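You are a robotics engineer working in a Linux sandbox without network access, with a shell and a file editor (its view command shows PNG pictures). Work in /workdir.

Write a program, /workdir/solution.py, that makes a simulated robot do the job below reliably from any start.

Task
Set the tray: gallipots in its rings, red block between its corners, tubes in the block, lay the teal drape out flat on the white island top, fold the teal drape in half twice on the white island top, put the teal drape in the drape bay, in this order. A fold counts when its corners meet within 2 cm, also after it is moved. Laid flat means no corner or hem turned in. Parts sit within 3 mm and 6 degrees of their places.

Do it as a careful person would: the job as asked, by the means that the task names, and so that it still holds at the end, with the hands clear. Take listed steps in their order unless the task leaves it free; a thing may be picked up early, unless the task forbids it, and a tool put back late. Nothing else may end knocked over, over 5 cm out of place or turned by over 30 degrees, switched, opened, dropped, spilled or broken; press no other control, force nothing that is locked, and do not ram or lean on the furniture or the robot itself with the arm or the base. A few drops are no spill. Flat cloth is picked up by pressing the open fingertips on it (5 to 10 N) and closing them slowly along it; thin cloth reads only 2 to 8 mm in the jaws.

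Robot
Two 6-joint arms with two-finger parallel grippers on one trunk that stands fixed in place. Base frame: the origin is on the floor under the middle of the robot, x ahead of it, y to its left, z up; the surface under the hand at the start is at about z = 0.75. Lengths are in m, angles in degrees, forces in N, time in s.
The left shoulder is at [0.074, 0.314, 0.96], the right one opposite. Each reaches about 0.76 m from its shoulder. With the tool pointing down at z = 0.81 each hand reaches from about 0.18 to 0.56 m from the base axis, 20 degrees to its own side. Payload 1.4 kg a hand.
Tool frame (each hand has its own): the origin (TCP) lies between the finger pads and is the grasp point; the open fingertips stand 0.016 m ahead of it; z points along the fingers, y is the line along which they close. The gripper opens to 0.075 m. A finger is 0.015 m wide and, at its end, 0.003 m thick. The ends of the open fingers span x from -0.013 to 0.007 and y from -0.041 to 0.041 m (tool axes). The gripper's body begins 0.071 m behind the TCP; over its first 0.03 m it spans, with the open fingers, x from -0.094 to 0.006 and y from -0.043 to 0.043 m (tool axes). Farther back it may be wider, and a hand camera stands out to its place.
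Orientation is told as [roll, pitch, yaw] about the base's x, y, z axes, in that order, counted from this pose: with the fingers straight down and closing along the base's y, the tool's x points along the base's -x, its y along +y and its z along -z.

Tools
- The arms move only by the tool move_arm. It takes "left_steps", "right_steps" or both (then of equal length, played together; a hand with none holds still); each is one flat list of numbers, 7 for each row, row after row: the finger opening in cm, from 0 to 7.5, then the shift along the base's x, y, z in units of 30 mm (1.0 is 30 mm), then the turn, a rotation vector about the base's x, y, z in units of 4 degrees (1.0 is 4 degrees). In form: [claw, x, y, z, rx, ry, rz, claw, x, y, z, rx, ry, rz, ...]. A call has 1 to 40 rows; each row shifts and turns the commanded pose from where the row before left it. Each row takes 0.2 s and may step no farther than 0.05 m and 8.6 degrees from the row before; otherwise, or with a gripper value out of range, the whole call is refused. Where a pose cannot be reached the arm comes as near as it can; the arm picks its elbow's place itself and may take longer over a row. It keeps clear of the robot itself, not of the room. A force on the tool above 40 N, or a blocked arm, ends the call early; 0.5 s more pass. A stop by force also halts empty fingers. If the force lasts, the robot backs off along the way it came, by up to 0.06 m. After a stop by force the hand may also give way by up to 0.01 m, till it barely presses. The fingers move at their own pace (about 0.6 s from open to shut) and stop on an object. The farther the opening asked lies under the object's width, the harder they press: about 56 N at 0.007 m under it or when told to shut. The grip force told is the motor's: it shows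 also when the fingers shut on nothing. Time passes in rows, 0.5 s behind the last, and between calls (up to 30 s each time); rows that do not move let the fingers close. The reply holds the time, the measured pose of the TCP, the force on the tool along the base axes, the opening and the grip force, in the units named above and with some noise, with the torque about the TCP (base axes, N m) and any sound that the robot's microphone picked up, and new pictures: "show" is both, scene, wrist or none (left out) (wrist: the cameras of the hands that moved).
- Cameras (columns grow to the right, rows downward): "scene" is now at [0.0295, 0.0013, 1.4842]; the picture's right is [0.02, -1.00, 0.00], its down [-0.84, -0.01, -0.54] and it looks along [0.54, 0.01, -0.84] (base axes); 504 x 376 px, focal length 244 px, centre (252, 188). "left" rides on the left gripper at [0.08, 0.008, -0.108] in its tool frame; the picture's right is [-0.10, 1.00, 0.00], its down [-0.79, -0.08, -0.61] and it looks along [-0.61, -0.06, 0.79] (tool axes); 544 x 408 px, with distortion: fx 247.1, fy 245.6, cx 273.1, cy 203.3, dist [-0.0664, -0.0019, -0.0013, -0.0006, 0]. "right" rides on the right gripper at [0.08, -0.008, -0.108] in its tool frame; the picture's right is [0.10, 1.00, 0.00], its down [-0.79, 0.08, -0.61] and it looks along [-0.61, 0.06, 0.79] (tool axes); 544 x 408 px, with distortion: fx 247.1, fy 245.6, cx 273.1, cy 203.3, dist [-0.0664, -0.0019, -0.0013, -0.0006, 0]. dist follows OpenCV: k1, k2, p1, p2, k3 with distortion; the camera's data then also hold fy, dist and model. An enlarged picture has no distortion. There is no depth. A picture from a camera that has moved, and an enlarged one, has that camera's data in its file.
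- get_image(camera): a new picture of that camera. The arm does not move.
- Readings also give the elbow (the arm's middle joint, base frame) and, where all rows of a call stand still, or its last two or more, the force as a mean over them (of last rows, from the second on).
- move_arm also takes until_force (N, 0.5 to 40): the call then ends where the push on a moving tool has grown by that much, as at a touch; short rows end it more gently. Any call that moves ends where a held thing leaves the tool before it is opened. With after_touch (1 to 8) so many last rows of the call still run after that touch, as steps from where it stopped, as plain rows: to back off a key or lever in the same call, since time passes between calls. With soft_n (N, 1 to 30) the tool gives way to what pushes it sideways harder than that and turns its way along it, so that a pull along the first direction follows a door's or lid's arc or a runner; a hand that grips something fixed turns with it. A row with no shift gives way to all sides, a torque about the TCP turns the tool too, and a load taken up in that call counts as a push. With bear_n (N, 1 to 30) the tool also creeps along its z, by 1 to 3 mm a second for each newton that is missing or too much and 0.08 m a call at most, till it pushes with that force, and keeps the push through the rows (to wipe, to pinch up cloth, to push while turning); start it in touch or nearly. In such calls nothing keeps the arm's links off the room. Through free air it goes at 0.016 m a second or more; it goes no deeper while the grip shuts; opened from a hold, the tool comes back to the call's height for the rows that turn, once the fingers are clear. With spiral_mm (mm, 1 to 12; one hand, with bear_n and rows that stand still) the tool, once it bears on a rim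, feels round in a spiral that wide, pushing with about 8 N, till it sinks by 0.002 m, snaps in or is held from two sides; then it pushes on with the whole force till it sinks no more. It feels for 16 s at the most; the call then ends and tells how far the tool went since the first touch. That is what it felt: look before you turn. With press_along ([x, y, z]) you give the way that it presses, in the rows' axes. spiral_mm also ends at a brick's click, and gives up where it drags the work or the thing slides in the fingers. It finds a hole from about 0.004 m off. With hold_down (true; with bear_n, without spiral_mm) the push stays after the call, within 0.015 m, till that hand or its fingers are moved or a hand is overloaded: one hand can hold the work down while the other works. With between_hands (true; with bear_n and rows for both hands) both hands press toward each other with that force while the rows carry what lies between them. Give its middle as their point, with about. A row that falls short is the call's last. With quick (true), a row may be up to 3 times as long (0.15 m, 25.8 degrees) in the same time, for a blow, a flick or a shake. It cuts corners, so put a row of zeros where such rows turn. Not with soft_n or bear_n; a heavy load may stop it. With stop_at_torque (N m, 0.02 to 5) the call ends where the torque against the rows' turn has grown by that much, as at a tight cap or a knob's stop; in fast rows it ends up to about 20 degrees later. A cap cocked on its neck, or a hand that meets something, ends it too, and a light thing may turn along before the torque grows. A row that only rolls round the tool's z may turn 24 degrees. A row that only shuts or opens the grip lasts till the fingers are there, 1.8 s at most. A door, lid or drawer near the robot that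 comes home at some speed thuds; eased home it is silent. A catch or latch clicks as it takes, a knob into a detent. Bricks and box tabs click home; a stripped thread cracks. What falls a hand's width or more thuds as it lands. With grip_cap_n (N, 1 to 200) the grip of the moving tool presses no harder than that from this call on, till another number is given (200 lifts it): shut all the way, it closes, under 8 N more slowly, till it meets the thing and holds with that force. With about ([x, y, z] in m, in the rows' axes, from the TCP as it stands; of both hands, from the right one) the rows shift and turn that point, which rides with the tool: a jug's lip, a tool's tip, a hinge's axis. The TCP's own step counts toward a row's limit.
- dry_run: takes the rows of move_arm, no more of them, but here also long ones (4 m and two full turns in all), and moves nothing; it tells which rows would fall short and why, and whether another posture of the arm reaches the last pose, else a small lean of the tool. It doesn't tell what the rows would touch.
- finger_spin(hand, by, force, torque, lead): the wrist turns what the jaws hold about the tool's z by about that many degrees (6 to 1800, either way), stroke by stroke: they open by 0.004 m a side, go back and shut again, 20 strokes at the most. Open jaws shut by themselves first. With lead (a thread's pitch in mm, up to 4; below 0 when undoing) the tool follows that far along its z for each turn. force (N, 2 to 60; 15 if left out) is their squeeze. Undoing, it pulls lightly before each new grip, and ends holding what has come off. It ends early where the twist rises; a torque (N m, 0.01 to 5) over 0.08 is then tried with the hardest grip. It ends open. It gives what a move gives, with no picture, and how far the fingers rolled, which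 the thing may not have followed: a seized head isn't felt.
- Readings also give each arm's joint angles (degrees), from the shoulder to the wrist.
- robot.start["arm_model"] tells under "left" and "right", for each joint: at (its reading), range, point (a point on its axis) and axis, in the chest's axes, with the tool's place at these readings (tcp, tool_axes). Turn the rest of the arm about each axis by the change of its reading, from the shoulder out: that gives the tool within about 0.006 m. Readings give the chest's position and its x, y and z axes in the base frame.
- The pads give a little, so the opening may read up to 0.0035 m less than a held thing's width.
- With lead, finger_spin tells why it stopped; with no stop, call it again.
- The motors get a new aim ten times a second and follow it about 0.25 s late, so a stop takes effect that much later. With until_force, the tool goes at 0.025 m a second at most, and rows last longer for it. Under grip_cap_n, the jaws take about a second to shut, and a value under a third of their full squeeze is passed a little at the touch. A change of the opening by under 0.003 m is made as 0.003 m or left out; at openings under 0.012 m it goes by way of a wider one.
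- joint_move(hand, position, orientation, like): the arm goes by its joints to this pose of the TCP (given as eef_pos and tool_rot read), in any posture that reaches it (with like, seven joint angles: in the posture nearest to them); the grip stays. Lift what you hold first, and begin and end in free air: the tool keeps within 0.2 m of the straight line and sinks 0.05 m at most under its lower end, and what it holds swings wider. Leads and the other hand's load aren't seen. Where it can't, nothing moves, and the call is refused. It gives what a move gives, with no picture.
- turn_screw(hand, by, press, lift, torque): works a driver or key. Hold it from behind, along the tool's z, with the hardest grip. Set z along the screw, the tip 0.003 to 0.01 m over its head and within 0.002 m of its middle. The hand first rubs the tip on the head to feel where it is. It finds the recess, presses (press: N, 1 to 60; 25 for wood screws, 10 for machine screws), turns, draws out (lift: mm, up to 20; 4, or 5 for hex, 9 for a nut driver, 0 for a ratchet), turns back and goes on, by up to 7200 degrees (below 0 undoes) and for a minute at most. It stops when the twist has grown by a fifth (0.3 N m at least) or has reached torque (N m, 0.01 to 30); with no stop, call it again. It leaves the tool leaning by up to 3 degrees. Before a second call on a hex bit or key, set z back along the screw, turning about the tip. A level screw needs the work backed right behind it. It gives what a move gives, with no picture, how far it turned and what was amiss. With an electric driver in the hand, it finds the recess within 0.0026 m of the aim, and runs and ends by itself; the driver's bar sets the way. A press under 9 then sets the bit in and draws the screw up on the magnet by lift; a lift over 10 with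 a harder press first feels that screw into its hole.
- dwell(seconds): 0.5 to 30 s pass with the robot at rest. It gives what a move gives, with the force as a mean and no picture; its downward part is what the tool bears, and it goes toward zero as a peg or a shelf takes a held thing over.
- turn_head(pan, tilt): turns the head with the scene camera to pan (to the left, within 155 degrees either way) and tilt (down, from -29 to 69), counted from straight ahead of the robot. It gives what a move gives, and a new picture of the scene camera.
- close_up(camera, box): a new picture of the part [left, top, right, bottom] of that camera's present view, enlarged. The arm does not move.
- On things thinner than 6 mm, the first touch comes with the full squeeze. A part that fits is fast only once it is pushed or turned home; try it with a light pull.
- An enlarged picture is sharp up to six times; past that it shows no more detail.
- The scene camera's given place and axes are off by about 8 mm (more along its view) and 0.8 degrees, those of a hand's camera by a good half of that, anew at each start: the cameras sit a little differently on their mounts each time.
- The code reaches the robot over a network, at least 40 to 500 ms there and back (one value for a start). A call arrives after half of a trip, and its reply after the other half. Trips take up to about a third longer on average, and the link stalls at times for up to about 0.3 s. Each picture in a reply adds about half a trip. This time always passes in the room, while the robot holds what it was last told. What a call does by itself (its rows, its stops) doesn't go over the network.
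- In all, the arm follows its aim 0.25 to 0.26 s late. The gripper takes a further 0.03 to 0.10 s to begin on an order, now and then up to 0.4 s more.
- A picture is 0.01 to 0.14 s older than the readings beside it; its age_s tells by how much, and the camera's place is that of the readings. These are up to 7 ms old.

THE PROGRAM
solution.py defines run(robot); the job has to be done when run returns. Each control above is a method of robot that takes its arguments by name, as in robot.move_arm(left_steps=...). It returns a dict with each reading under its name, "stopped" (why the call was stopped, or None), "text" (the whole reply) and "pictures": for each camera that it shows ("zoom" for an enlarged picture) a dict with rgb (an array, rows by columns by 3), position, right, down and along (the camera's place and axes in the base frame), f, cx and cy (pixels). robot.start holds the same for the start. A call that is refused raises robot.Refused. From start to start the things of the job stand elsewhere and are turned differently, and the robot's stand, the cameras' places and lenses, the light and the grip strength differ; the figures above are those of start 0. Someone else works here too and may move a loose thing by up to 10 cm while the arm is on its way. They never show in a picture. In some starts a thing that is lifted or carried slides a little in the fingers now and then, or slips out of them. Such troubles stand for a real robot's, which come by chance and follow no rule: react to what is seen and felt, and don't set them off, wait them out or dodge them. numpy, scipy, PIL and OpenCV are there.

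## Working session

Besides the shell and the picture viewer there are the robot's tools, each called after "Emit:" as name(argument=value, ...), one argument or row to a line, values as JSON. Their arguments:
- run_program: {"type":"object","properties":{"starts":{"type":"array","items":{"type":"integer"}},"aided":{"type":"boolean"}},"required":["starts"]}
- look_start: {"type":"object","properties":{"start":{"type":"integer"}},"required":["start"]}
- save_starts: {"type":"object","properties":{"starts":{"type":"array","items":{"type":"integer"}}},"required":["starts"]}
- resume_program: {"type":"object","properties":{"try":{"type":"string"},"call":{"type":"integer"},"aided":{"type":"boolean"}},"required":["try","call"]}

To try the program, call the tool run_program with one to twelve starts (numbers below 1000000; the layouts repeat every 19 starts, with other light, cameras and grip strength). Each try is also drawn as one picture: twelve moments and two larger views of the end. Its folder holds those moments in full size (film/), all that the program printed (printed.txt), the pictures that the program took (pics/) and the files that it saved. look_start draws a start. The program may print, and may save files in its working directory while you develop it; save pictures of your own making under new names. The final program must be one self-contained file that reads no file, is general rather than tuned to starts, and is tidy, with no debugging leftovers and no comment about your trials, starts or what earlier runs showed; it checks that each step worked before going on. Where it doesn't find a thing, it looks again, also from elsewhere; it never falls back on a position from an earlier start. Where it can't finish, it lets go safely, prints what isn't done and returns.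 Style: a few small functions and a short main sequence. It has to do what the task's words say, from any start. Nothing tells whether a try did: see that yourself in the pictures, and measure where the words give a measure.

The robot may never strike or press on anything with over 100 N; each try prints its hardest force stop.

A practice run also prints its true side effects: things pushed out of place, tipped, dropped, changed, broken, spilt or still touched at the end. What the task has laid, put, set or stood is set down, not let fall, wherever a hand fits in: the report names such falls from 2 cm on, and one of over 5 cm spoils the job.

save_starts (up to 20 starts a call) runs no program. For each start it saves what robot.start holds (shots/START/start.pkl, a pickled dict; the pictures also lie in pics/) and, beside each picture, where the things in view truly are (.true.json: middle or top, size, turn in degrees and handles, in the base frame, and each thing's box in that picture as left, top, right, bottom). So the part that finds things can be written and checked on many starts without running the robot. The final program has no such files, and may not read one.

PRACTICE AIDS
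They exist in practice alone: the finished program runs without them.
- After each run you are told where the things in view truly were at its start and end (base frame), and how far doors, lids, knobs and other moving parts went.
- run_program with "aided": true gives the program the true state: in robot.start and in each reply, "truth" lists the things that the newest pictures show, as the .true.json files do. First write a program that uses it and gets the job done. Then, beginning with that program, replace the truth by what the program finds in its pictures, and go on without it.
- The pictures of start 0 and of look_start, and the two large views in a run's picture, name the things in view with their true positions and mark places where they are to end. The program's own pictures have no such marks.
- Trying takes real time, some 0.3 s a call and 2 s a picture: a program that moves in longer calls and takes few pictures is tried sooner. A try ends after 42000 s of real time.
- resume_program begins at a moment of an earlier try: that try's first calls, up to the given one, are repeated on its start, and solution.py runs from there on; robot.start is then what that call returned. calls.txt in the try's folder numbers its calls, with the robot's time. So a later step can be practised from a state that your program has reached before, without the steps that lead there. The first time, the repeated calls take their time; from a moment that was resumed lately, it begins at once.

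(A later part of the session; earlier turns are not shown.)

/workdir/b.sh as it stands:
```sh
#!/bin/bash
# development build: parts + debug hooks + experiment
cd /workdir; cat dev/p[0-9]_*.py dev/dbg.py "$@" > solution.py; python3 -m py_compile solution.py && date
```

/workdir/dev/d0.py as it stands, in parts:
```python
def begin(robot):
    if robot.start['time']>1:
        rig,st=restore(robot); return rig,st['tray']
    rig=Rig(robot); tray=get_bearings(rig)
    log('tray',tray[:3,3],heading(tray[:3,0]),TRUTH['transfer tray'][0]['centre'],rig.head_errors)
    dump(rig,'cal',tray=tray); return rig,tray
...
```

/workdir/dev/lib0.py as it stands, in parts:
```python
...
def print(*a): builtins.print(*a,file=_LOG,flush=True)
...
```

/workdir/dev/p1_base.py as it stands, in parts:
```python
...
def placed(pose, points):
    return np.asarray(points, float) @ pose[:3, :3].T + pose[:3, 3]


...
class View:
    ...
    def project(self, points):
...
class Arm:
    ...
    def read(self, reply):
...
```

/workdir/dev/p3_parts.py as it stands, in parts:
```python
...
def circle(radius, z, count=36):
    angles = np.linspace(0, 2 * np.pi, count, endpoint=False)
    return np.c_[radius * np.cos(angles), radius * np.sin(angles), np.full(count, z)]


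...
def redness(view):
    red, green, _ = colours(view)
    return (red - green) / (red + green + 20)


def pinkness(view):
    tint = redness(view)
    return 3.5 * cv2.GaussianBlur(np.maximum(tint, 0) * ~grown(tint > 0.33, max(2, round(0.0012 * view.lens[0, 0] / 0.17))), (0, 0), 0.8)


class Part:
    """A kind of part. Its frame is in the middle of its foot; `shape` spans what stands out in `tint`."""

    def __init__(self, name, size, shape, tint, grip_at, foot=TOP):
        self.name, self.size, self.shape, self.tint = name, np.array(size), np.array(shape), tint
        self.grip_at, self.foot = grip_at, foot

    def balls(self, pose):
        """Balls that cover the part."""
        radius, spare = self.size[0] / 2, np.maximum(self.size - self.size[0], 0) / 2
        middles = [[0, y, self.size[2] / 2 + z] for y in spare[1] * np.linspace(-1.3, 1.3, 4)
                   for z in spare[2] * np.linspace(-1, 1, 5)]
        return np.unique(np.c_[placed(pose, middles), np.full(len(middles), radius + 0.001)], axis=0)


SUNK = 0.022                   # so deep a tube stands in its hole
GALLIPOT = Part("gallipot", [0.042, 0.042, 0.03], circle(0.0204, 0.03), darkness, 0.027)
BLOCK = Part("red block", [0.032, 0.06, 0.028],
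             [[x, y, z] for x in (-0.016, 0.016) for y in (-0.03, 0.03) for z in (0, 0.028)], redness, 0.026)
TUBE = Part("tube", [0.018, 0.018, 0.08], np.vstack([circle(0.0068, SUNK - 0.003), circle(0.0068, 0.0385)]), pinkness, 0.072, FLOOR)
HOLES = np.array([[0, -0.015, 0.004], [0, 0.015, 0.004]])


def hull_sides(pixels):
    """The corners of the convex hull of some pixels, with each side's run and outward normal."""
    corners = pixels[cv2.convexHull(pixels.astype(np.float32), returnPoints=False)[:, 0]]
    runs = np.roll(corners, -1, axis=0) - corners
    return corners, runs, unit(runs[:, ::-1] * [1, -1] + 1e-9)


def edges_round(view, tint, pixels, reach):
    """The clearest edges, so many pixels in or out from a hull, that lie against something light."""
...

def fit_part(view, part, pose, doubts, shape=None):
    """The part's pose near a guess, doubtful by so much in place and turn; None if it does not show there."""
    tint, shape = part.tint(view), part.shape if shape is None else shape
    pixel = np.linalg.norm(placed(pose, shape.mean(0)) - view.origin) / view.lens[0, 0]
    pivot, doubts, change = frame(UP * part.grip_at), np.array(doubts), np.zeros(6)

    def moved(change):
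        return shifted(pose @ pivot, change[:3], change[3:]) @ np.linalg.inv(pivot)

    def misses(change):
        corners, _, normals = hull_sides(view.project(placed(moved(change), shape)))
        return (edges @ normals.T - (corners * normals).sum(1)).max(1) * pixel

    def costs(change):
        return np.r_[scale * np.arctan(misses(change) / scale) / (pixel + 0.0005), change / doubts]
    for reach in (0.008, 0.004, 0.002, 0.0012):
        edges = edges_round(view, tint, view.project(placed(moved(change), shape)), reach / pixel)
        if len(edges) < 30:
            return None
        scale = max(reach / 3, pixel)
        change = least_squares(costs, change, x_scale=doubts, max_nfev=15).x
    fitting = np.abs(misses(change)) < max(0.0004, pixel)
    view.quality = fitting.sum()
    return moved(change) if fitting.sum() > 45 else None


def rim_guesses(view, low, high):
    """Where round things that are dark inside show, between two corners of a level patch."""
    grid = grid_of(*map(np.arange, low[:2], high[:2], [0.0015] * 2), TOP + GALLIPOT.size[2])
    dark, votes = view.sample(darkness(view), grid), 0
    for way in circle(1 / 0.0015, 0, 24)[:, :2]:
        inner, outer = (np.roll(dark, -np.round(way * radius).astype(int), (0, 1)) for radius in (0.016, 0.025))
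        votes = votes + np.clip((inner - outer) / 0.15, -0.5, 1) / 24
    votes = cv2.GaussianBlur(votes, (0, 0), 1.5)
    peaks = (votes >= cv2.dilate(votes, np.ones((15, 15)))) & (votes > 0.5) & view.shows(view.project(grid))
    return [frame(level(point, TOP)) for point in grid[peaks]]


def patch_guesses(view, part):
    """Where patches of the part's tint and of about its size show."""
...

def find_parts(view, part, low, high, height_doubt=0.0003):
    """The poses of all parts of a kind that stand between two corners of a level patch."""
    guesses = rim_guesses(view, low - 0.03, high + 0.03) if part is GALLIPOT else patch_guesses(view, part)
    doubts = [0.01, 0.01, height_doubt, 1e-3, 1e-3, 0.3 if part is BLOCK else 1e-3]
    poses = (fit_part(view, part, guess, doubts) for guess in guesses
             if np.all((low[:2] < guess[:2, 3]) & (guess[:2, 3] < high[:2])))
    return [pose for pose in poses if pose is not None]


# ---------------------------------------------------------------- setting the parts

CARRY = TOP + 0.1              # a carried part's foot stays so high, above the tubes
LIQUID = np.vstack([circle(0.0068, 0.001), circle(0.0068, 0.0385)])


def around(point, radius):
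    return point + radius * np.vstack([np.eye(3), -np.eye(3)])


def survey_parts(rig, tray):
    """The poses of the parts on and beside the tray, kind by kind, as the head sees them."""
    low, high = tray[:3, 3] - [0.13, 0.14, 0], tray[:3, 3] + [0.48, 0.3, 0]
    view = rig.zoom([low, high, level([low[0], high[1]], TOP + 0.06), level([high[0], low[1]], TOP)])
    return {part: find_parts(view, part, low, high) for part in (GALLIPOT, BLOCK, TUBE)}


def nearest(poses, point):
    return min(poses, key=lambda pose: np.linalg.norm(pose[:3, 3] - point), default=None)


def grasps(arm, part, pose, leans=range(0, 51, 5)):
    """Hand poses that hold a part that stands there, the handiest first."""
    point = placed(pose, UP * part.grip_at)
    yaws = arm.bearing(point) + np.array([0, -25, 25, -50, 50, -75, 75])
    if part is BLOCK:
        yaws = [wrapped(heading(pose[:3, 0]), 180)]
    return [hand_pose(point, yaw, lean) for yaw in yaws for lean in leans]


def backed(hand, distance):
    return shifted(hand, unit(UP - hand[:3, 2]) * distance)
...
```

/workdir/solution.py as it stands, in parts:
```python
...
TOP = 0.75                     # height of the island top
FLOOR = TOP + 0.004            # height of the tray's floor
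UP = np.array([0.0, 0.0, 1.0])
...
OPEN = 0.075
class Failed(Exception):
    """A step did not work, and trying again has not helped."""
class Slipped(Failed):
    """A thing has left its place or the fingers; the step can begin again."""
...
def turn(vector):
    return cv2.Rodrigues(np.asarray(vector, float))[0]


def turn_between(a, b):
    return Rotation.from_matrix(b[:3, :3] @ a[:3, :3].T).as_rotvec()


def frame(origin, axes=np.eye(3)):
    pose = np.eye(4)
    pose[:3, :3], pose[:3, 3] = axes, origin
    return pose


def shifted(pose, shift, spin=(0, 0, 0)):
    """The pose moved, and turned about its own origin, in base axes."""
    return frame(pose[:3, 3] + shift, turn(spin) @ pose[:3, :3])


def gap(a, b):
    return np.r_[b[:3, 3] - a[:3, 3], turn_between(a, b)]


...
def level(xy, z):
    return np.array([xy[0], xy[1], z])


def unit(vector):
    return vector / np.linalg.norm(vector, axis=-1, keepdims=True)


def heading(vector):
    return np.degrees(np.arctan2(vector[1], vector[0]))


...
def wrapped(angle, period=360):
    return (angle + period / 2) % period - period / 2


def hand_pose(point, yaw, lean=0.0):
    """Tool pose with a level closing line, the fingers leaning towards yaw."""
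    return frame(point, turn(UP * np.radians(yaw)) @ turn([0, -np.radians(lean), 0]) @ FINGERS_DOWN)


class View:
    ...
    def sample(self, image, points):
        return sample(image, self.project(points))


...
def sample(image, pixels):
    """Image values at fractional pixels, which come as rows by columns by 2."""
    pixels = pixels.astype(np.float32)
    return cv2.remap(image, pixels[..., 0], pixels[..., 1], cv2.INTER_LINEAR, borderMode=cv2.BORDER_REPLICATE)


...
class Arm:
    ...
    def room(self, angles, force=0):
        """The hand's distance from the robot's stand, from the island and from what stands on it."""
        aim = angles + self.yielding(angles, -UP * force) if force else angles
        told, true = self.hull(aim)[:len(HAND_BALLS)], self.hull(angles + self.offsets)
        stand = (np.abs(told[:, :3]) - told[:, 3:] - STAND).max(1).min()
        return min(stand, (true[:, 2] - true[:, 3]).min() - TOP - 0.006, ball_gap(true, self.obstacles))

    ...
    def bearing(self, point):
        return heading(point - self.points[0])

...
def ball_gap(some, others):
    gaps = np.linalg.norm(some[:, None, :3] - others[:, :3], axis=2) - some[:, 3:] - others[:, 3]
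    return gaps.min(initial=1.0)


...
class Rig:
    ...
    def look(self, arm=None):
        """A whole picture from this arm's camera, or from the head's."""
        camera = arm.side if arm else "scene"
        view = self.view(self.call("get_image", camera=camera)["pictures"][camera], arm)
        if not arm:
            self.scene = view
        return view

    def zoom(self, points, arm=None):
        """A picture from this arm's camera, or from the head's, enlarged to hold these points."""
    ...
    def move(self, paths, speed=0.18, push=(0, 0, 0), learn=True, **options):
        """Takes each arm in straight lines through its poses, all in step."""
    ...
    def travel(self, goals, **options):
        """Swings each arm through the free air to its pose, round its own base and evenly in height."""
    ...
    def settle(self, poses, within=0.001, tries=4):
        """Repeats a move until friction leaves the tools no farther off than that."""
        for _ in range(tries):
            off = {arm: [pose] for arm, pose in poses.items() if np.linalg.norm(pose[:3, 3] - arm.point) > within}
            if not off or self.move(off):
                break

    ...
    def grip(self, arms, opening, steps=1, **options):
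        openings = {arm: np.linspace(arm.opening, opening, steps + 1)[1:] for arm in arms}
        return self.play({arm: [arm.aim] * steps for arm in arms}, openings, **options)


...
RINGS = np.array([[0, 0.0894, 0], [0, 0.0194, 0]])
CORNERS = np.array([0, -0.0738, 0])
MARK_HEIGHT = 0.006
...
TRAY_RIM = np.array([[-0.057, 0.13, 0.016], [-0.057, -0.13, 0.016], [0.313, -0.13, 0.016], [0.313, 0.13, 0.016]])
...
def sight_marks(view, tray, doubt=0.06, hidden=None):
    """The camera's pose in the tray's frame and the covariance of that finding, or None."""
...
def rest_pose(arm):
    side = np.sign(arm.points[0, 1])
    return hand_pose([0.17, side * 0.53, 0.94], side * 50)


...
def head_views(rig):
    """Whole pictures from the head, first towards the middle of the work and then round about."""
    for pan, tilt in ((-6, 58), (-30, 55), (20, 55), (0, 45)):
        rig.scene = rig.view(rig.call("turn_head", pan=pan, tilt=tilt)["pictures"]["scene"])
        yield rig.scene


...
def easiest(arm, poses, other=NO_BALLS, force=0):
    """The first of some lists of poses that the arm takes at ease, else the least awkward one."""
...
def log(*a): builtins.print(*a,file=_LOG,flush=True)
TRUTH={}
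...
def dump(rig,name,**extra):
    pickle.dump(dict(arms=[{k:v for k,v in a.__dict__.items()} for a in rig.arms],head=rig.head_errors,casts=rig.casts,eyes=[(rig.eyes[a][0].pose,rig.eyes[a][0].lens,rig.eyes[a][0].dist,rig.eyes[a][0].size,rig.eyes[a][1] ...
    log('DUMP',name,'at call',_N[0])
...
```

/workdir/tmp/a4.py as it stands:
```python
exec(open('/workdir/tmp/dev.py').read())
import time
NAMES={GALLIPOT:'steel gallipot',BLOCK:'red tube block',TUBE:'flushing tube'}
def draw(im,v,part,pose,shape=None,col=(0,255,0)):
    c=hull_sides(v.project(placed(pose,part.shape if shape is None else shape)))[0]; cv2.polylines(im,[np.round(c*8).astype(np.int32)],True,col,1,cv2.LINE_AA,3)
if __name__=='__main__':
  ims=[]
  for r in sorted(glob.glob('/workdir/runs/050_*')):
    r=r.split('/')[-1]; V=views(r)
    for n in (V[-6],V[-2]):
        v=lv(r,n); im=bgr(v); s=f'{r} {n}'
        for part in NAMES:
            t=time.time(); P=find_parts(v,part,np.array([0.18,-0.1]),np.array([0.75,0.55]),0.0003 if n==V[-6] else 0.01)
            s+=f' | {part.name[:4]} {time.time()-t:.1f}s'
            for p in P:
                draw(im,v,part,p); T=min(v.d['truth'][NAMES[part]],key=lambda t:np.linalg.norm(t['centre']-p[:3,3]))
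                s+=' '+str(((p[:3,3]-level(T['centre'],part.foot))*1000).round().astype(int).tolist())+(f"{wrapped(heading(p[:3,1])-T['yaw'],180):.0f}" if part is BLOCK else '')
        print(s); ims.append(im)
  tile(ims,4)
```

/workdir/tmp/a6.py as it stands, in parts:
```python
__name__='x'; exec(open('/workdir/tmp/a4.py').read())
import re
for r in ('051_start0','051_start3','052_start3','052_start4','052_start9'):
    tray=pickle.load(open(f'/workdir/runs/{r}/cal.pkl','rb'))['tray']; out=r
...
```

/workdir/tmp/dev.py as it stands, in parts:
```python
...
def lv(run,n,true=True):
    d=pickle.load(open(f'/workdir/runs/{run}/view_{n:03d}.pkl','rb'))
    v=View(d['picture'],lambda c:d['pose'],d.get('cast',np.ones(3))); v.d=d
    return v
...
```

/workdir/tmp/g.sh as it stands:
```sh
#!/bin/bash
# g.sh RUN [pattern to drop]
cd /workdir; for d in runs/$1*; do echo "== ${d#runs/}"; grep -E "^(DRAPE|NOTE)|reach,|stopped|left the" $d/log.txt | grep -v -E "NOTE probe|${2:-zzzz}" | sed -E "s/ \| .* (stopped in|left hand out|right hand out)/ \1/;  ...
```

```bash
cd /workdir && cat > tmp/a7.py <<'E'
__name__='x'; exec(open('/workdir/tmp/a4.py').read())
for r,n in (('051_start0',94),('051_start0',97),('052_start9',90),('052_start9',86),('051_start3',94)):
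    v=lv(r,n); c=v.d['tool'][:3,3]; b=find_parts(v,BLOCK,c-.05,c+.05,.01)[0]; o=[]
    for s in(-1,1):
        p=np.array([0,s*.016,.0093])
        for reach in (8,4,2):
            f=lambda p:v.project(placed(b,circle(p[2],.028)+[p[0],p[1],0]))
            e=edges_round(v,redness(v),f(p),reach)
            def m(p):
                c,_,nn=hull_sides(f(p)); return (e@nn.T-(c*nn).sum(1)).max(1)
            p=least_squares(m,p,loss='cauchy',f_scale=reach/3,x_scale=.001).x
        o.append(p*1000)
    print(o)
E
python3 tmp/a7.py; grep -h -E "^#(164|188|189) move" runs/052_start[34]/log.txt | cut -c1-160
```

```text
[array([  0.0399, -16.1864,   8.8882]), array([ 0.0469, 15.981 ,  8.91  ])]
[array([  0.0469, -16.2077,   8.8809]), array([ 0.0894, 15.9639,  8.9014])]
[array([  0.122 , -16.2569,   8.8309]), array([ 0.1243, 15.9571,  8.8666])]
[array([  0.122 , -16.2425,   8.8468]), array([ 0.1226, 15.9465,  8.8704])]
[array([ -0.1318, -16.2543,   8.9116]), array([-0.1416, 16.0272,  8.9338])]
#189 move_arm t=307.3 | l n=1 at [0.323  0.1718 0.831 ] err [-4.8 -2.6 -1. ][-0.1  0.5 -0.   0.8 -1.4 -0.1] F[-1.3  0.5  0.9] w=0.0311 g=0.1 
#164 move_arm t=185.2 | l n=6 at [0.3574 0.0505 0.8517] err [ 4.9 -9.9 28.9][ 0.3 -3.1 -2.3  2.4 -0.8  1. ] F[ 0.2  2.4 17.4] w=0.0168 g=20.0 
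```

```bash
cd /workdir && python3 - <<'E'
s=open('dev/p3_parts.py').read()
a=s[:s.index("class Part:")]
b=s[s.index("def hull_sides"):s.index("def fit_part")]
c=s[s.index("def rim_guesses"):s.index("def find_parts")]
open('dev/p3_parts.py','w').write(a+'''class Part:
    """A kind of part. Its frame is in the middle of its foot; `shape` spans what stands out in `tint`."""

    def __init__(self, name, size, shape, tint, grip_at, sunk, foot=TOP):
        self.name, self.size, self.shape, self.tint = name, np.array(size), np.vstack(shape), tint
        self.grip_at, self.sunk, self.foot = grip_at, sunk, foot

    def balls(self, pose):
        """Balls that cover the part."""
        spare = np.maximum(self.size - self.size[0], 0.008) / 2
        middles = [[0, y, self.size[2] / 2 + z] for y in spare[1] * np.linspace(-1, 1, 3)
                   for z in spare[2] * np.linspace(-1, 1, 4)]
        return np.c_[placed(pose, middles), np.full(len(middles), self.size[0] / 2)]


GALLIPOT = Part("gallipot", [0.042, 0.042, 0.03], circle(0.0201, 0.03), darkness, 0.027, MARK_HEIGHT)
BLOCK = Part("red block", [0.032, 0.06, 0.028],
             [[x, y, z] for x in (-0.0159, 0.0159) for y in (-0.0298, 0.0298) for z in (0, 0.028)], redness, 0.026, MARK_HEIGHT)
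TUBE = Part("tube", [0.018, 0.018, 0.08], [circle(0.0068, 0.019), circle(0.0068, 0.0385)], pinkness, 0.072, 0.023, FLOOR)
LIQUID = np.vstack([circle(0.0068, 0.001), circle(0.0068, 0.0385)])
HOLES = np.array([[0, -0.016, 0.005], [0, 0.016, 0.005]])


'''+b+'''def fit_part(view, part, pose, doubts, shape=None):
    """The part's pose near a guess that is doubtful by so much along and about its axes; or None."""
    tint, shape = part.tint(view), part.shape if shape is None else shape
    pixel = np.linalg.norm(placed(pose, shape.mean(0)) - view.origin) / view.lens[0, 0]
    doubts, change = np.array(doubts), np.zeros(6)

    def moved(change):
        return pose @ frame(UP * part.grip_at + change[:3], turn(change[3:])) @ frame(-UP * part.grip_at)

    def misses(change):
        corners, _, normals = hull_sides(view.project(placed(moved(change), shape)))
        return (edges @ normals.T - (corners * normals).sum(1)).max(1) * pixel

    def costs(change):
        return np.r_[scale * np.arctan(misses(change) / scale) / (pixel + 0.0005), change / doubts]
    for reach in (0.008, 0.004, 0.002, 0.0012):
        edges = edges_round(view, tint, view.project(placed(moved(change), shape)), reach / pixel)
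        if len(edges) < 30:
            return None
        scale = max(reach / 3, pixel)
        change = least_squares(costs, change, x_scale=doubts, max_nfev=15).x
    view.quality = np.sum(np.abs(misses(change)) < max(0.0004, pixel))
    return moved(change) if np.sum(np.abs(misses(change)) < max(0.0004, pixel)) > 45 + 15000 * pixel else None


'''+c+'''def find_parts(view, part, low, high, height_doubt=0.0003):
    """The poses of all parts of a kind that stand between two corners of a level patch."""
    guesses = rim_guesses(view, low - 0.03, high + 0.03) if part is GALLIPOT else patch_guesses(view, part)
    doubts = [0.01, 0.01, height_doubt, 1e-3, 1e-3, 0.3 if part is BLOCK else 1e-3]
    poses = (fit_part(view, part, guess, doubts) for guess in guesses
             if np.all((low[:2] < guess[:2, 3]) & (guess[:2, 3] < high[:2])))
    return [pose for pose in poses if pose is not None]


def around(point, radius):
    return point + radius * np.vstack([np.eye(3), -np.eye(3)])


def apart(a, b):
    return np.linalg.norm((a - b)[..., :2], axis=-1)


def nearest(poses, point):
    return min(poses, key=lambda pose: apart(pose[:3, 3], point), default=None)


def upright(point, yaw):
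    return frame(point, turn(UP * np.radians(yaw)))


def survey_parts(rig, tray):
    """The poses of the parts on and beside the tray, kind by kind, as the head sees them."""
    low, high = tray[:3, 3] - [0.13, 0.15, 0], tray[:3, 3] + [0.48, 0.3, 0]
    view = rig.zoom([low, high, level([low[0], high[1]], TOP + 0.06), level([high[0], low[1]], TOP)])
    return {part: find_parts(view, part, low, high) for part in (GALLIPOT, BLOCK, TUBE)}


def sight_place(rig, arm, part, tray, view):
    """The tray's frame as the hand's camera shows it now: by the block for a tube, else by the marks."""
    if part is TUBE:
        block = fit_part(view, BLOCK, tray @ frame(CORNERS), [0.004] * 3 + [0.005, 0.005, 0.03])
        seen = None if block is None else block @ frame(-CORNERS)
    else:
        view = rig.look(arm)
        marks = sight_marks(view, tray, 0.01)
        seen = None if marks is None else view.pose @ np.linalg.inv(marks[0])
    return seen


# ---------------------------------------------------------------- setting the parts

PLACES = [(GALLIPOT, RINGS[1]), (GALLIPOT, RINGS[0]), (BLOCK, CORNERS), (TUBE, CORNERS + HOLES[0]), (TUBE, CORNERS + HOLES[1])]
FINGER = [[-0.002, 0.012], [-0.008, 0], [0.003, 0], [-0.02, -0.02], [-0.006, -0.02], [0.008, -0.02],
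          [-0.038, -0.045], [-0.02, -0.045], [0, -0.045], [0.018, -0.045]]


def rim_balls(tray):
    rim = np.vstack([np.linspace(a, b, 24) for a, b in zip(TRAY_RIM, np.roll(TRAY_RIM, 1, axis=0))])
    return np.c_[placed(tray, rim) - UP * 0.006, np.full(len(rim), 0.01)]


def finger_balls(hand, opening):
    points = [[x, side * (opening / 2 + 0.001), z] for x, z in FINGER for side in (-1, 1)]
    return np.c_[placed(hand, points), np.full(len(points), 0.005)]


def backed(hand, distance):
    return shifted(hand, unit(UP - hand[:3, 2]) * distance)


def choose_part(rig, tray, step):
    """Where the part for this step stands; all else on the table becomes an obstacle."""
    part, place = PLACES[step]
    for _ in head_views(rig):
        found = survey_parts(rig, tray)
        log('NOTE survey', [len(x) for x in found.values()])
        done = [kind.balls(tray @ frame(spot)) for kind, spot in PLACES[:step]]
        loose = [pose for pose in found[part]
                 if all(kind is not part or apart(pose[:3, 3], placed(tray, spot)) > 0.02 for kind, spot in PLACES[:step])]
        chosen = nearest(loose, placed(tray, place))
        if chosen is not None:
            others = [kind.balls(pose) for kind in found for pose in found[kind] if apart(pose[:3, 3], chosen[:3, 3]) > 0.02]
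            rig.left.obstacles = np.vstack([rim_balls(tray), *done, *others])
            return chosen
    raise Failed(f"no {part.name} was found standing free")


def choose_grasp(arm, part, pose):
    """The handiest pose of the hand round a part that leaves the fingers room."""
    point = placed(pose, UP * part.grip_at)
    yaws = arm.bearing(point) + np.array([0, -25, 25, -50, 50, -75, 75])
    if part is BLOCK:
        yaws = [wrapped(heading(pose[:3, 0]), 180)]
    hands = (hand_pose(point, yaw, lean) for yaw in yaws for lean in range(0, 51, 5))
    return easiest(arm, ([hand, shifted(hand, UP * 0.04), backed(hand, 0.09)] for hand in hands
                         if ball_gap(finger_balls(hand, arm.opening), arm.obstacles) > -0.005 * (part is BLOCK)))[0]


def check_held(arm, part):
    if abs(arm.width - part.size[1]) > 0.005:
        raise Slipped(f"the {part.name} is not in the fingers")


def take(rig, arm, part, pose):
    """Closes in on a part, looking at it again and again, and lifts it; returns its pose in the hand."""
    arm.opening = min(OPEN, part.size[1] + 0.02)
    hand = choose_grasp(arm, part, pose)
    rig.travel({arm: backed(hand, 0.09)})
    for back in (0.035, 0, None):
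        view = rig.zoom(around(placed(pose, part.shape.mean(0)), 0.05), arm)
        doubt = 0.03 if back else 0.012
        seen = nearest(find_parts(view, part, pose[:3, 3] - doubt, pose[:3, 3] + doubt, 0.01), pose[:3, 3])
        log('NOTE see', part.name, view.n, getattr(view, 'quality', 0), None if seen is None else (seen[:3, 3] * 1000).round(1))
        if seen is None:
            raise Slipped(f"the {part.name} is not where it was seen")
        twist = wrapped(heading(seen[:3, 1]) - heading(hand[:3, 1]), 180) if part is BLOCK else 0
        hand = frame(placed(seen, UP * part.grip_at), turn(UP * np.radians(twist)) @ hand[:3, :3])
        pose = upright(seen[:3, 3], heading(hand[:3, 1]) - 90)
        if back is not None:
            if rig.move({arm: [backed(hand, back)]}, speed=0.06):
                raise Slipped(f"the hand met something on its way to the {part.name}")
            rig.settle({arm: backed(hand, back)}, 0.002, 2)
    held = np.linalg.inv(arm.pose) @ pose
    held[1, 3] = 0
    rig.grip([arm], 0, grip_cap_n=20)
    log('NOTE width', arm.width, 'lean', np.degrees(np.arccos(-hand[2, 2])).round(), 'J3', np.degrees(arm.angles[2]).round())
    check_held(arm, part)
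    rig.move({arm: [shifted(hand, UP * 0.042)]}, speed=0.05)
    check_held(arm, part)
    return held


def bring(rig, arm, part, held, tray, place):
    """Carries the part over its place, no higher than need be; returns how it is to be turned on the tray."""
    spins = {GALLIPOT: (0, -25, -50, -90), BLOCK: (0, 180), TUBE: (-55, -40, -125, -70, -90)}[part]
    hand = np.linalg.inv(held)
    end, = easiest(arm, ([tray @ upright(place, spin) @ hand] for spin in spins))
    start = arm.pose
    for height in TOP + np.array([0.046, 0.07, 0.1]):
        way = np.linspace(level((start @ held)[:3, 3], height), level(placed(tray, place), height), 40)
        below = apart(way[:, None], arm.obstacles[:, :3]).min(0) < part.size[1] / 2 + arm.obstacles[:, 3] + 0.008
        if np.max(arm.obstacles[below, 2:].sum(1), initial=0) < height - 0.004:
            break
    over = shifted(end, UP * max(height - (end @ held)[2, 3], part.sunk + 0.03))
    rig.move({arm: [backed(start, height - (start @ held)[2, 3]), over]}, speed=0.12)
    check_held(arm, part)
    return heading((np.linalg.inv(tray) @ end @ held)[:3, 0])


def line_up(rig, arm, part, held, tray, goal):
    """Comes down to the place's rim in ever shorter steps, watching part and place.

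    A tube comes along the camera's line of sight, on which its distance matters least. Returns
    the hand's pose with the part on the rim, and the slant of the way there.
    """
    slant = np.zeros(3)
    for height, looking in ((None, True), (0.02, part is TUBE), (0.012, False), (0.007, True), (0.004, False), (0.002, part is TUBE)):
        if height:
            rig.move({arm: [shifted(on_rim, (UP + slant) * height)]}, speed=0.04)
            check_held(arm, part)
        if looking:
            view = rig.zoom(around(placed(arm.pose @ held, UP * 0.01), 0.05), arm)
            seen = fit_part(view, part, arm.pose @ held, [0.004, 0.002, 0.004, 0.015, 0.04, 0.02], LIQUID if part is TUBE else None)
            log('NOTE held', view.n, getattr(view, 'quality', 0), None if seen is None else (gap(arm.pose @ held, seen) * ([1000] * 3 + [57.3] * 3)).round(1))
            held = held if seen is None else np.linalg.inv(arm.pose) @ seen
            seen = sight_place(rig, arm, part, tray, view)
            log('NOTE place', view.quality, None if seen is None else (gap(tray @ goal, seen @ goal) * ([1000] * 3 + [57.3] * 3)).round(1))
            tray = tray if seen is None else seen
            on_rim = upright(placed(tray @ goal, UP * part.sunk), heading((tray @ goal)[:3, 0])) @ np.linalg.inv(held)
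            if part is TUBE:
                sight = view.origin - (arm.pose @ held)[:3, 3]
                slant = level(sight, 0) / sight[2]
            check(part, tray, arm.pose @ held, (arm.pose @ held - on_rim @ held)[:3, 3], slant)
    return on_rim, slant, held, tray


def liquid_level(view, foot):
    """How much higher the liquid shows than in a tube that stands on this point."""
    heights, sight = np.arange(0.02, 0.085, 0.0005), view.origin - foot - UP * 0.045
    pink = view.sample(pinkness(view), (foot + np.outer(heights, UP))[None])[0] > 0.25
    return heights[pink].max(initial=0) - LIQUID[:, 2].max() - LIQUID[:, 0].max() * sight[2] / np.linalg.norm(sight[:2])


def put(rig, arm, part, held, tray, goal):
    """Lowers the held part into its place; a tube is tried again until it goes into its hole."""
    for _ in range(6):
        on_rim, slant, held, tray = line_up(rig, arm, part, held, tray, goal)
        foot = (tray @ goal)[:3, 3]
        rig.move({arm: [shifted(on_rim, -(UP + slant) * 0.001), shifted(on_rim, -slant * 0.001 - UP * 0.006)]}, speed=0.015, learn=False)
        if part is not TUBE:
            return tray
        rig.move({arm: [shifted(on_rim, -UP * 0.009)]}, speed=0.015, learn=False)
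        view = rig.zoom(around(foot + UP * 0.04, 0.05), arm)
        log('NOTE level', view.n, liquid_level(view, foot), arm.point - on_rim[:3, 3]); check(part, tray, arm.pose @ held, UP, slant)
        if liquid_level(view, foot) < part.sunk - 0.0045:
            rig.move({arm: [shifted(on_rim, -UP * (part.sunk - 0.001))]}, speed=0.03, learn=False)
            view = rig.zoom(around(foot + UP * 0.04, 0.05), arm)
            log('NOTE level', view.n, liquid_level(view, foot), arm.point - on_rim[:3, 3]); check(part, tray, arm.pose @ held, UP, slant)
            if liquid_level(view, foot) < 0.01:
                return tray
        rig.move({arm: [shifted(on_rim, UP * 0.025)]}, speed=0.04, learn=False)
    raise Failed("a tube does not go into the block")


def sits(rig, arm, part, tray, goal):
    """Lets go of the part, and tells whether it stands upright in its place."""
    rig.grip([arm], min(OPEN, part.size[1] + 0.012))
    rig.move({arm: [shifted(arm.pose, UP * 0.035)]}, speed=0.05, learn=False)
    view = rig.zoom(around(placed(tray @ goal, UP * 0.025), 0.05), arm)
    seen = sight_place(rig, arm, part, tray, view)
    wanted = (tray if seen is None else seen) @ goal
    check(part, tray, wanted, UP, UP * 0)
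    if part is TUBE:
        log('NOTE sits', view.n, liquid_level(view, wanted[:3, 3]))
        return abs(liquid_level(view, wanted[:3, 3])) < 0.008
    pose = fit_part(view, part, wanted, [0.004, 0.004, 0.003, 0.1, 0.1, 0.1])
    log('NOTE sits', view.n, view.quality, None if pose is None else (gap(wanted, pose) * ([1000] * 3 + [57.3] * 3)).round(1))
    return pose is not None and apart(pose[:3, 3], wanted[:3, 3]) < 0.003 and np.linalg.norm(turn_between(wanted, pose)) < 0.08


def withdraw(rig, arm):
    """Opens the fingers and takes the hand up and back to its resting place."""
    if arm.opening == 0:
        rig.grip([arm], min(OPEN, arm.width + 0.014))
    rig.move({arm: [backed(arm.pose, max(0, TOP + 0.125 - arm.point[2]))]}, speed=0.12)
    rig.travel({arm: rest_pose(arm)})


def set_part(rig, tray, step):
    part, place = PLACES[step]
    arm = rig.left
    for _ in range(6):
        try:
            held = take(rig, arm, part, choose_part(rig, tray, step))
            goal = upright(place, bring(rig, arm, part, held, tray, place))
            seated = sits(rig, arm, part, put(rig, arm, part, held, tray, goal), goal)
        except Slipped as e:
            log('NOTE SLIPPED', e)
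            seated = False
        withdraw(rig, arm)
        if seated:
            return
    raise Failed(f"a {part.name} would not sit in its place")
''')
E
cat > dev/e23.py <<'E'
NAMES={GALLIPOT:'steel gallipot',BLOCK:'red tube block',TUBE:'flushing tube'}
def check(part,tray,pose,off,slant):
    if not TRUTH: return
    O=level(np.array(TRUTH['transfer tray'][0]['centre'])+[-0.1277,-0.0012,0],FLOOR); c=placed(np.linalg.inv(tray)@pose,UP*part.size[2]/2)
    if part is TUBE: O=np.array(TRUTH['red tube block'][0]['centre'])-UP*0.014-CORNERS
    t=min(TRUTH[NAMES[part]],key=lambda t:np.linalg.norm(t['centre']-O-c))
    log('NOTE  off',((off-slant*off[2])*1000).round(1) if off[2]<1 else '','true-est',((t['centre']-O-c)*1000).round(1),'tilt',t['tilt'])
def guarded(f):
    def run(robot):
        try: f(robot)
        except Exception as e:
            import traceback; log('NOTE FAILED',repr(e),[(fr.name,fr.lineno) for fr in traceback.extract_tb(e.__traceback__)])
    return run
@guarded
def run(robot):
    rig,tray=begin(robot); L,R=rig.arms
    for step in range(5): set_part(rig,tray,step)
    survey_parts(rig,tray); rig.zoom(placed(tray,[[-0.04,0.14,0],[0.06,-0.14,0.05]])); dump(rig,'parts',tray=tray)
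E
./b.sh dev/d0.py dev/e23.py; python3 -m pyflakes solution.py 2>/dev/null | head
```

```text
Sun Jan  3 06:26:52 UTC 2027
```

Emit:
run_program(
  starts=[3,4],
  aided=true,
)

```text
start 3: the program ran to its end; ended at 319 s after 204 calls; force stops 0; side effects: et tube0 is still touched; picture: runs/053_start3/film.png
truly, at the start (base frame, m): steel gallipot middle [0.314, 0.423, 0.765], turned 122.0 degrees; steel gallipot middle [0.399, 0.449, 0.765], turned -63.0 degrees; red tube block middle [0.531, 0.421, 0.764], turned -99.0 degrees; flushing tube middle [0.629, 0.447, 0.794], turned -86.0 degrees; flushing tube middle [0.673, 0.45, 0.794], turned -86.0 degrees; teal drape middle [0.429, -0.178, 0.756], its own corners [[0.363, -0.015, 0.751], [0.259, -0.352, 0.751], [0.479, -0.318, 0.751], [0.58, 0.004, 0.751]], 47% lying open; white island top top [0.525, -0.115, 0.75], turned -90.0 degrees; drape bay top [0.536, 0.23, 0.754], turned -90.0 degrees; transfer tray middle [0.478, 0.23, 0.76], turned -90.0 degrees; island labels drawer middle [0.41, 0.165, 0.617], slid to 0.0 (shut 0.0, open 0.361)
truly, at the end (base frame, m): steel gallipot middle [0.35, 0.248, 0.769], turned 94.0 degrees; steel gallipot middle [0.351, 0.318, 0.769], turned -88.0 degrees; red tube block middle [0.35, 0.156, 0.768], turned -91.0 degrees; flushing tube middle [0.351, 0.14, 0.846], turned -149.0 degrees; flushing tube middle [0.671, 0.45, 0.794], turned -86.0 degrees; teal drape middle [0.429, -0.178, 0.756], its own corners [[0.363, -0.015, 0.751], [0.259, -0.352, 0.751], [0.479, -0.318, 0.751], [0.58, 0.004, 0.751]], 47% lying open; white island top top [0.525, -0.115, 0.75], turned -90.0 degrees; drape bay top [0.536, 0.23, 0.754], turned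 -90.0 degrees; transfer tray middle [0.478, 0.23, 0.76], turned -90.0 degrees; island labels drawer middle [0.41, 0.165, 0.617], slid to 0.0 (shut 0.0, open 0.361); yellow carry incubator lid middle [0.379, -0.855, 0.913], turned to -0.0 degrees (shut 0.0, open 95.0); island denuding drawer middle [0.41, -0.445, 0.617], slid to 0.0 (shut 0.0, open 0.361); yellow carry incubator middle [0.39, -0.855, 0.838], turned 90.0 degrees; island tissue drawer middle [0.402, 0.165, 0.428], slid to 0.0 (shut 0.0, open 0.361); white tube stand middle [0.649, 0.448, 0.763], turned -86.0 degrees
truly, parts that move: island labels drawer slides from 0 (shut) to 361 (open) mm: 0 at the start, 0 to 0 on the way, 0 at the end; yellow carry incubator lid turns from 0 (shut) to 95 (open) degrees: -0 at the start, -0 to -0 on the way, -0 at the end; island denuding drawer slides from 0 (shut) to 361 (open) mm: 0 at the start, 0 to 0 on the way, 0 at the end; island tissue drawer slides from 0 (shut) to 361 (open) mm: 0 at the start, 0 to 0 on the way, 0 at the end

start 4: the program ran to its end; ended at 155 s after 114 calls; force stops 0; side effects: none; picture: runs/053_start4/film.png
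truly, at the start (base frame, m): steel gallipot middle [0.306, 0.308, 0.765], turned -158.0 degrees; steel gallipot middle [0.438, 0.328, 0.765], turned -105.0 degrees; red tube block middle [0.497, 0.331, 0.764], turned -91.0 degrees; flushing tube middle [0.553, 0.345, 0.794], turned -90.0 degrees; flushing tube middle [0.597, 0.345, 0.794], turned -90.0 degrees; teal drape middle [0.443, -0.259, 0.756], its own corners [[0.305, -0.148, 0.751], [0.378, -0.493, 0.751], [0.554, -0.357, 0.751], [0.486, -0.026, 0.751]], 47% lying open; white island top top [0.525, -0.215, 0.75], turned -90.0 degrees; drape bay top [0.536, 0.13, 0.754], turned -90.0 degrees; transfer tray middle [0.478, 0.13, 0.76], turned -90.0 degrees; island labels drawer middle [0.41, 0.065, 0.617], slid to 0.0 (shut 0.0, open 0.361); white tube stand middle [0.575, 0.345, 0.763], turned -90.0 degrees
truly, at the end (base frame, m): steel gallipot middle [0.349, 0.148, 0.769], turned -161.0 degrees; steel gallipot middle [0.438, 0.328, 0.765], turned -105.0 degrees; red tube block middle [0.497, 0.331, 0.764], turned -91.0 degrees; flushing tube middle [0.553, 0.345, 0.794], turned -90.0 degrees; flushing tube middle [0.597, 0.345, 0.794], turned -90.0 degrees; teal drape middle [0.443, -0.259, 0.756], its own corners [[0.305, -0.148, 0.751], [0.378, -0.493, 0.751], [0.554, -0.357, 0.751], [0.486, -0.026, 0.751]], 47% lying open; white island top top [0.525, -0.215, 0.75], turned -90.0 degrees; drape bay top [0.536, 0.13, 0.754], turned -90.0 degrees; island denuding drawer middle [0.41, -0.545, 0.617], slid to 0.0 (shut 0.0, open 0.361)
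truly, parts that move: island labels drawer slides from 0 (shut) to 361 (open) mm: 0 at the start, 0 to 0 on the way, 0 at the end; island denuding drawer slides from 0 (shut) to 361 (open) mm: 0 at the start, 0 to 0 on the way, 0 at the end; island tissue drawer slides from 0 (shut) to 361 (open) mm: 0 at the start, 0 to 0 on the way, 0 at the end
```

```bash
cd /workdir; tmp/g.sh 053 "NOTE see|NOTE place"
```

```text
== 053_start3
survey 2 1 2 
width .0409 lean .0 J3 123.0
held 37 73 1. .2 -.4 .2 -.4 0. 
 off .5 -1. 35.2 true-est -.1 -1.4 .8 tilt 0
held 42 77 .7 .2 -1.2 .1 -.4 -0. 
 off 1.2 -1.4 6.3 true-est -.2 -.8 -.3 tilt 0
 off true-est .3 .3 -1.5 tilt 0
sits 49 99 -2.1 -.5 1.3 -.8 1.2 -.1 
survey 3 1 2 
width .0409 lean .0 J3 98.0
held 64 82 2.8 -.2 -6.3 .1 .3 -0. 
 off .9 .2 27.3 true-est .6 .4 -.3 tilt 1
held 69 78 1.1 .3 -1.6 .3 -.8 0. 
 off 1.1 -.1 7.4 true-est -.2 -.1 .6 tilt 1
 off true-est .6 -1.3 -1.4 tilt 0
sits 76 91 -.5 -.4 1. -1.3 1.5 -.3 
survey 3 1 2 
width .0598 lean 5.0 J3 52.0
held 93 87 -1.2 -.6 -.7 -.1 -1.1 .5 
 off -2.8 -2. 58.7 true-est -.3 1.1 .3 tilt 1
held 98 66 -.3 -0. 1. .2 -.1 -.1 
 off -.1 -1. 7.5 true-est -.2 1.2 .5 tilt 1
 off true-est -.3 1. 0. tilt 0
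sits 105 69 1. .5 .3 -.2 -.3 .2 
survey 2 1 2 
width .017 lean 30.0 J3 49.0
held 121 110 .2 -1.4 -3.6 -1.2 -.1 -0. 
 off 15.3 -23.3 27.9 true-est .8 2.8 -2.9 tilt 0
held 123 100 -.8 1.3 1.5 -.6 -.2 0. 
 off -1.6 -.5 20.3 true-est .7 -.5 -3.3 tilt 1
held 126 87 -.4 .7 .3 -.9 -.6 0. 
 off -5.9 4.7 4.8 true-est 1.8 -.6 -3.8 tilt 2
held 129 105 -0. -.1 .3 -.2 -.2 0. 
 off 1.1 -.7 3.3 true-est 2.4 -.8 -3.3 tilt 3
level 132 .018143222895248105 .0037 -.004 -.0051 
 off true-est -1. .6 -2.9 tilt 9
level 134 .012099528748280249 .0054 -.0049 -.0123 
 off true-est -2. .6 -2.6 tilt 10
held 136 117 -4.8 4.7 1.2 2.9 3.3 .1 
 off 7.8 -14. 27. true-est 1.7 -2.5 -4.9 tilt 8
held 138 107 -.6 .1 -.2 .3 .4 0. 
 off 1. -.4 20.7 true-est 2. -2.8 -4.7 tilt 5
held 141 102 .1 -.2 -.1 -.3 -.1 0. 
 off -4.9 4.3 4.3 true-est 4.5 -1.5 -4.3 tilt 5
held 144 109 -.1 -.2 -.4 .3 .4 0. 
 off 3.9 -3.2 3.9 true-est 4.3 -.6 -3.9 tilt 4
level 147 .02617437623139977 .0082 -.0061 .0024 
 off true-est -.4 2.4 -2.3 tilt 11
held 149 95 -7.6 10.3 2.7 4.7 3.8 0. 
 off 4.7 -10.2 27.3 true-est 3.4 -3.7 -6.1 tilt 14
held 151 87 -1.8 2.2 1. 2.1 1.3 -0. 
 off -1.5 .8 20.7 true-est 4.9 -4.8 -6.7 tilt 9
held 154 92 1.8 -2.6 -1.2 -.3 -0. -0. 
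 off 1.5 .3 5.3 true-est 4.3 -1.3 -5.3 tilt 6
held 157 98 0. 1. .1 .8 .5 -0. 
 off 2. -2.2 4.3 true-est 4.5 -1.7 -4.3 tilt 6
level 160 .023676829227795092 .0073 -.0071 .0006 
 off true-est -1.3 3.2 -2.4 tilt 17
held 162 90 -8.9 11.7 2.3 4.7 3.8 -0. 
 off 4.3 -12.5 26.1 true-est 2.7 -4.7 -5.9 tilt 19
held 164 102 -.6 .2 -.1 1.2 1. 0. 
 off 2.3 -5.4 20.9 true-est 3.6 -5.3 -5.9 tilt 13
held 167 79 -2.4 4.1 1.5 2.1 1.3 -0. 
 off -4.2 6.7 7.5 true-est 6.9 -5. -6.4 tilt 12
held 170 94 2.4 -4.4 -1.4 -.7 -.2 -0. 
 off -1.9 -2.6 -.5 true-est 4.4 -2.6 -5.5 tilt 10
level 173 .01582550975602774 .0013 -.002 -.0066 
 off true-est 2.5 -3.5 -5.3 tilt 12
level 175 .017011711460926133 .0084 -.0085 -.0072 
 off true-est -1.8 1.3 -6.3 tilt 18
held 177 99 -4.3 5.1 1.7 2.1 1.9 0. 
 off 16.2 -24.7 26.5 true-est 3.3 -2.5 -5.4 tilt 18
held 179 65 -4.2 5.6 1.5 2.1 1.4 -0. 
 off -3.3 3.9 21. true-est 6.9 -7.3 -7.9 tilt 15
held 182 70 -.5 .9 .3 .9 .5 -0. 
 off 1.6 .8 7.7 true-est 8.6 -5.6 -6.7 tilt 13
held 185 95 .9 -.3 .1 .4 .1 0. 
 off 6.4 -7.9 4.7 true-est 6.2 -2. -6.7 tilt 18
level 188 .025371177522343323 .0072 -.0063 .0008 
 off true-est 2.6 -.8 -3.3 tilt 26
held 190 79 -5.5 6.5 3.7 1.7 1.4 0. 
 off 20.4 -35. 29. true-est 4.9 -5.4 -7.9 tilt 28
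held 192 62 -5.2 7.5 1.8 2.3 1.2 -0. 
 off -10. 9.6 19.2 true-est 9.7 -11.6 -10.1 tilt 27
held 195 66 -1.1 2.7 1.1 1. .3 -0. 
 off .6 1.4 7.6 true-est 11.5 -10. -9.6 tilt 27
held 198 69 .4 -.2 3.3 .4 -0. 0. 
 off 7.5 -9. 6.5 true-est 9.9 -6.6 -9.5 tilt 33
level 201 .010014081134053261 .0066 -.0038 -.0004 
 off true-est 6.4 -4.8 -5.8 tilt 43
level 203 .012827862507750355 .0094 -.0048 -.0107 
 off true-est 3.3 -.6 -0. tilt 54
FAILED Failed 'a tube does not go into the block' 'run' 1566 'run' 1573 'set_part' 1047 'put' 1013 
== 053_start4
survey 2 1 2 
width .0399 lean .0 J3 130.0
held 33 97 2.3 .2 -.3 .2 -.8 0. 
 off 3.5 -1.4 36.3 true-est .2 -.9 -.3 tilt 0
held 38 86 -.1 -.9 -.4 -.1 -.2 0. 
 off -.9 -.7 7.3 true-est -1. .5 -.3 tilt 1
 off true-est -1.2 -1.5 -.7 tilt 0
sits 45 107 .6 -1.5 -.2 -1.9 -1.8 .5 
survey 3 1 2 
SLIPPED the gallipot is not where it was seen
survey 3 1 2 
SLIPPED the gallipot is not where it was seen
survey 3 1 2 
SLIPPED the gallipot is not where it was seen
survey 3 1 2 
SLIPPED the gallipot is not where it was seen
survey 3 1 2 
SLIPPED the gallipot is not where it was seen
survey 3 1 2 
SLIPPED the gallipot is not where it was seen
FAILED Failed 'a gallipot would not sit in its place' 'run' 1566 'run' 1573 'set_part' 1054 
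```

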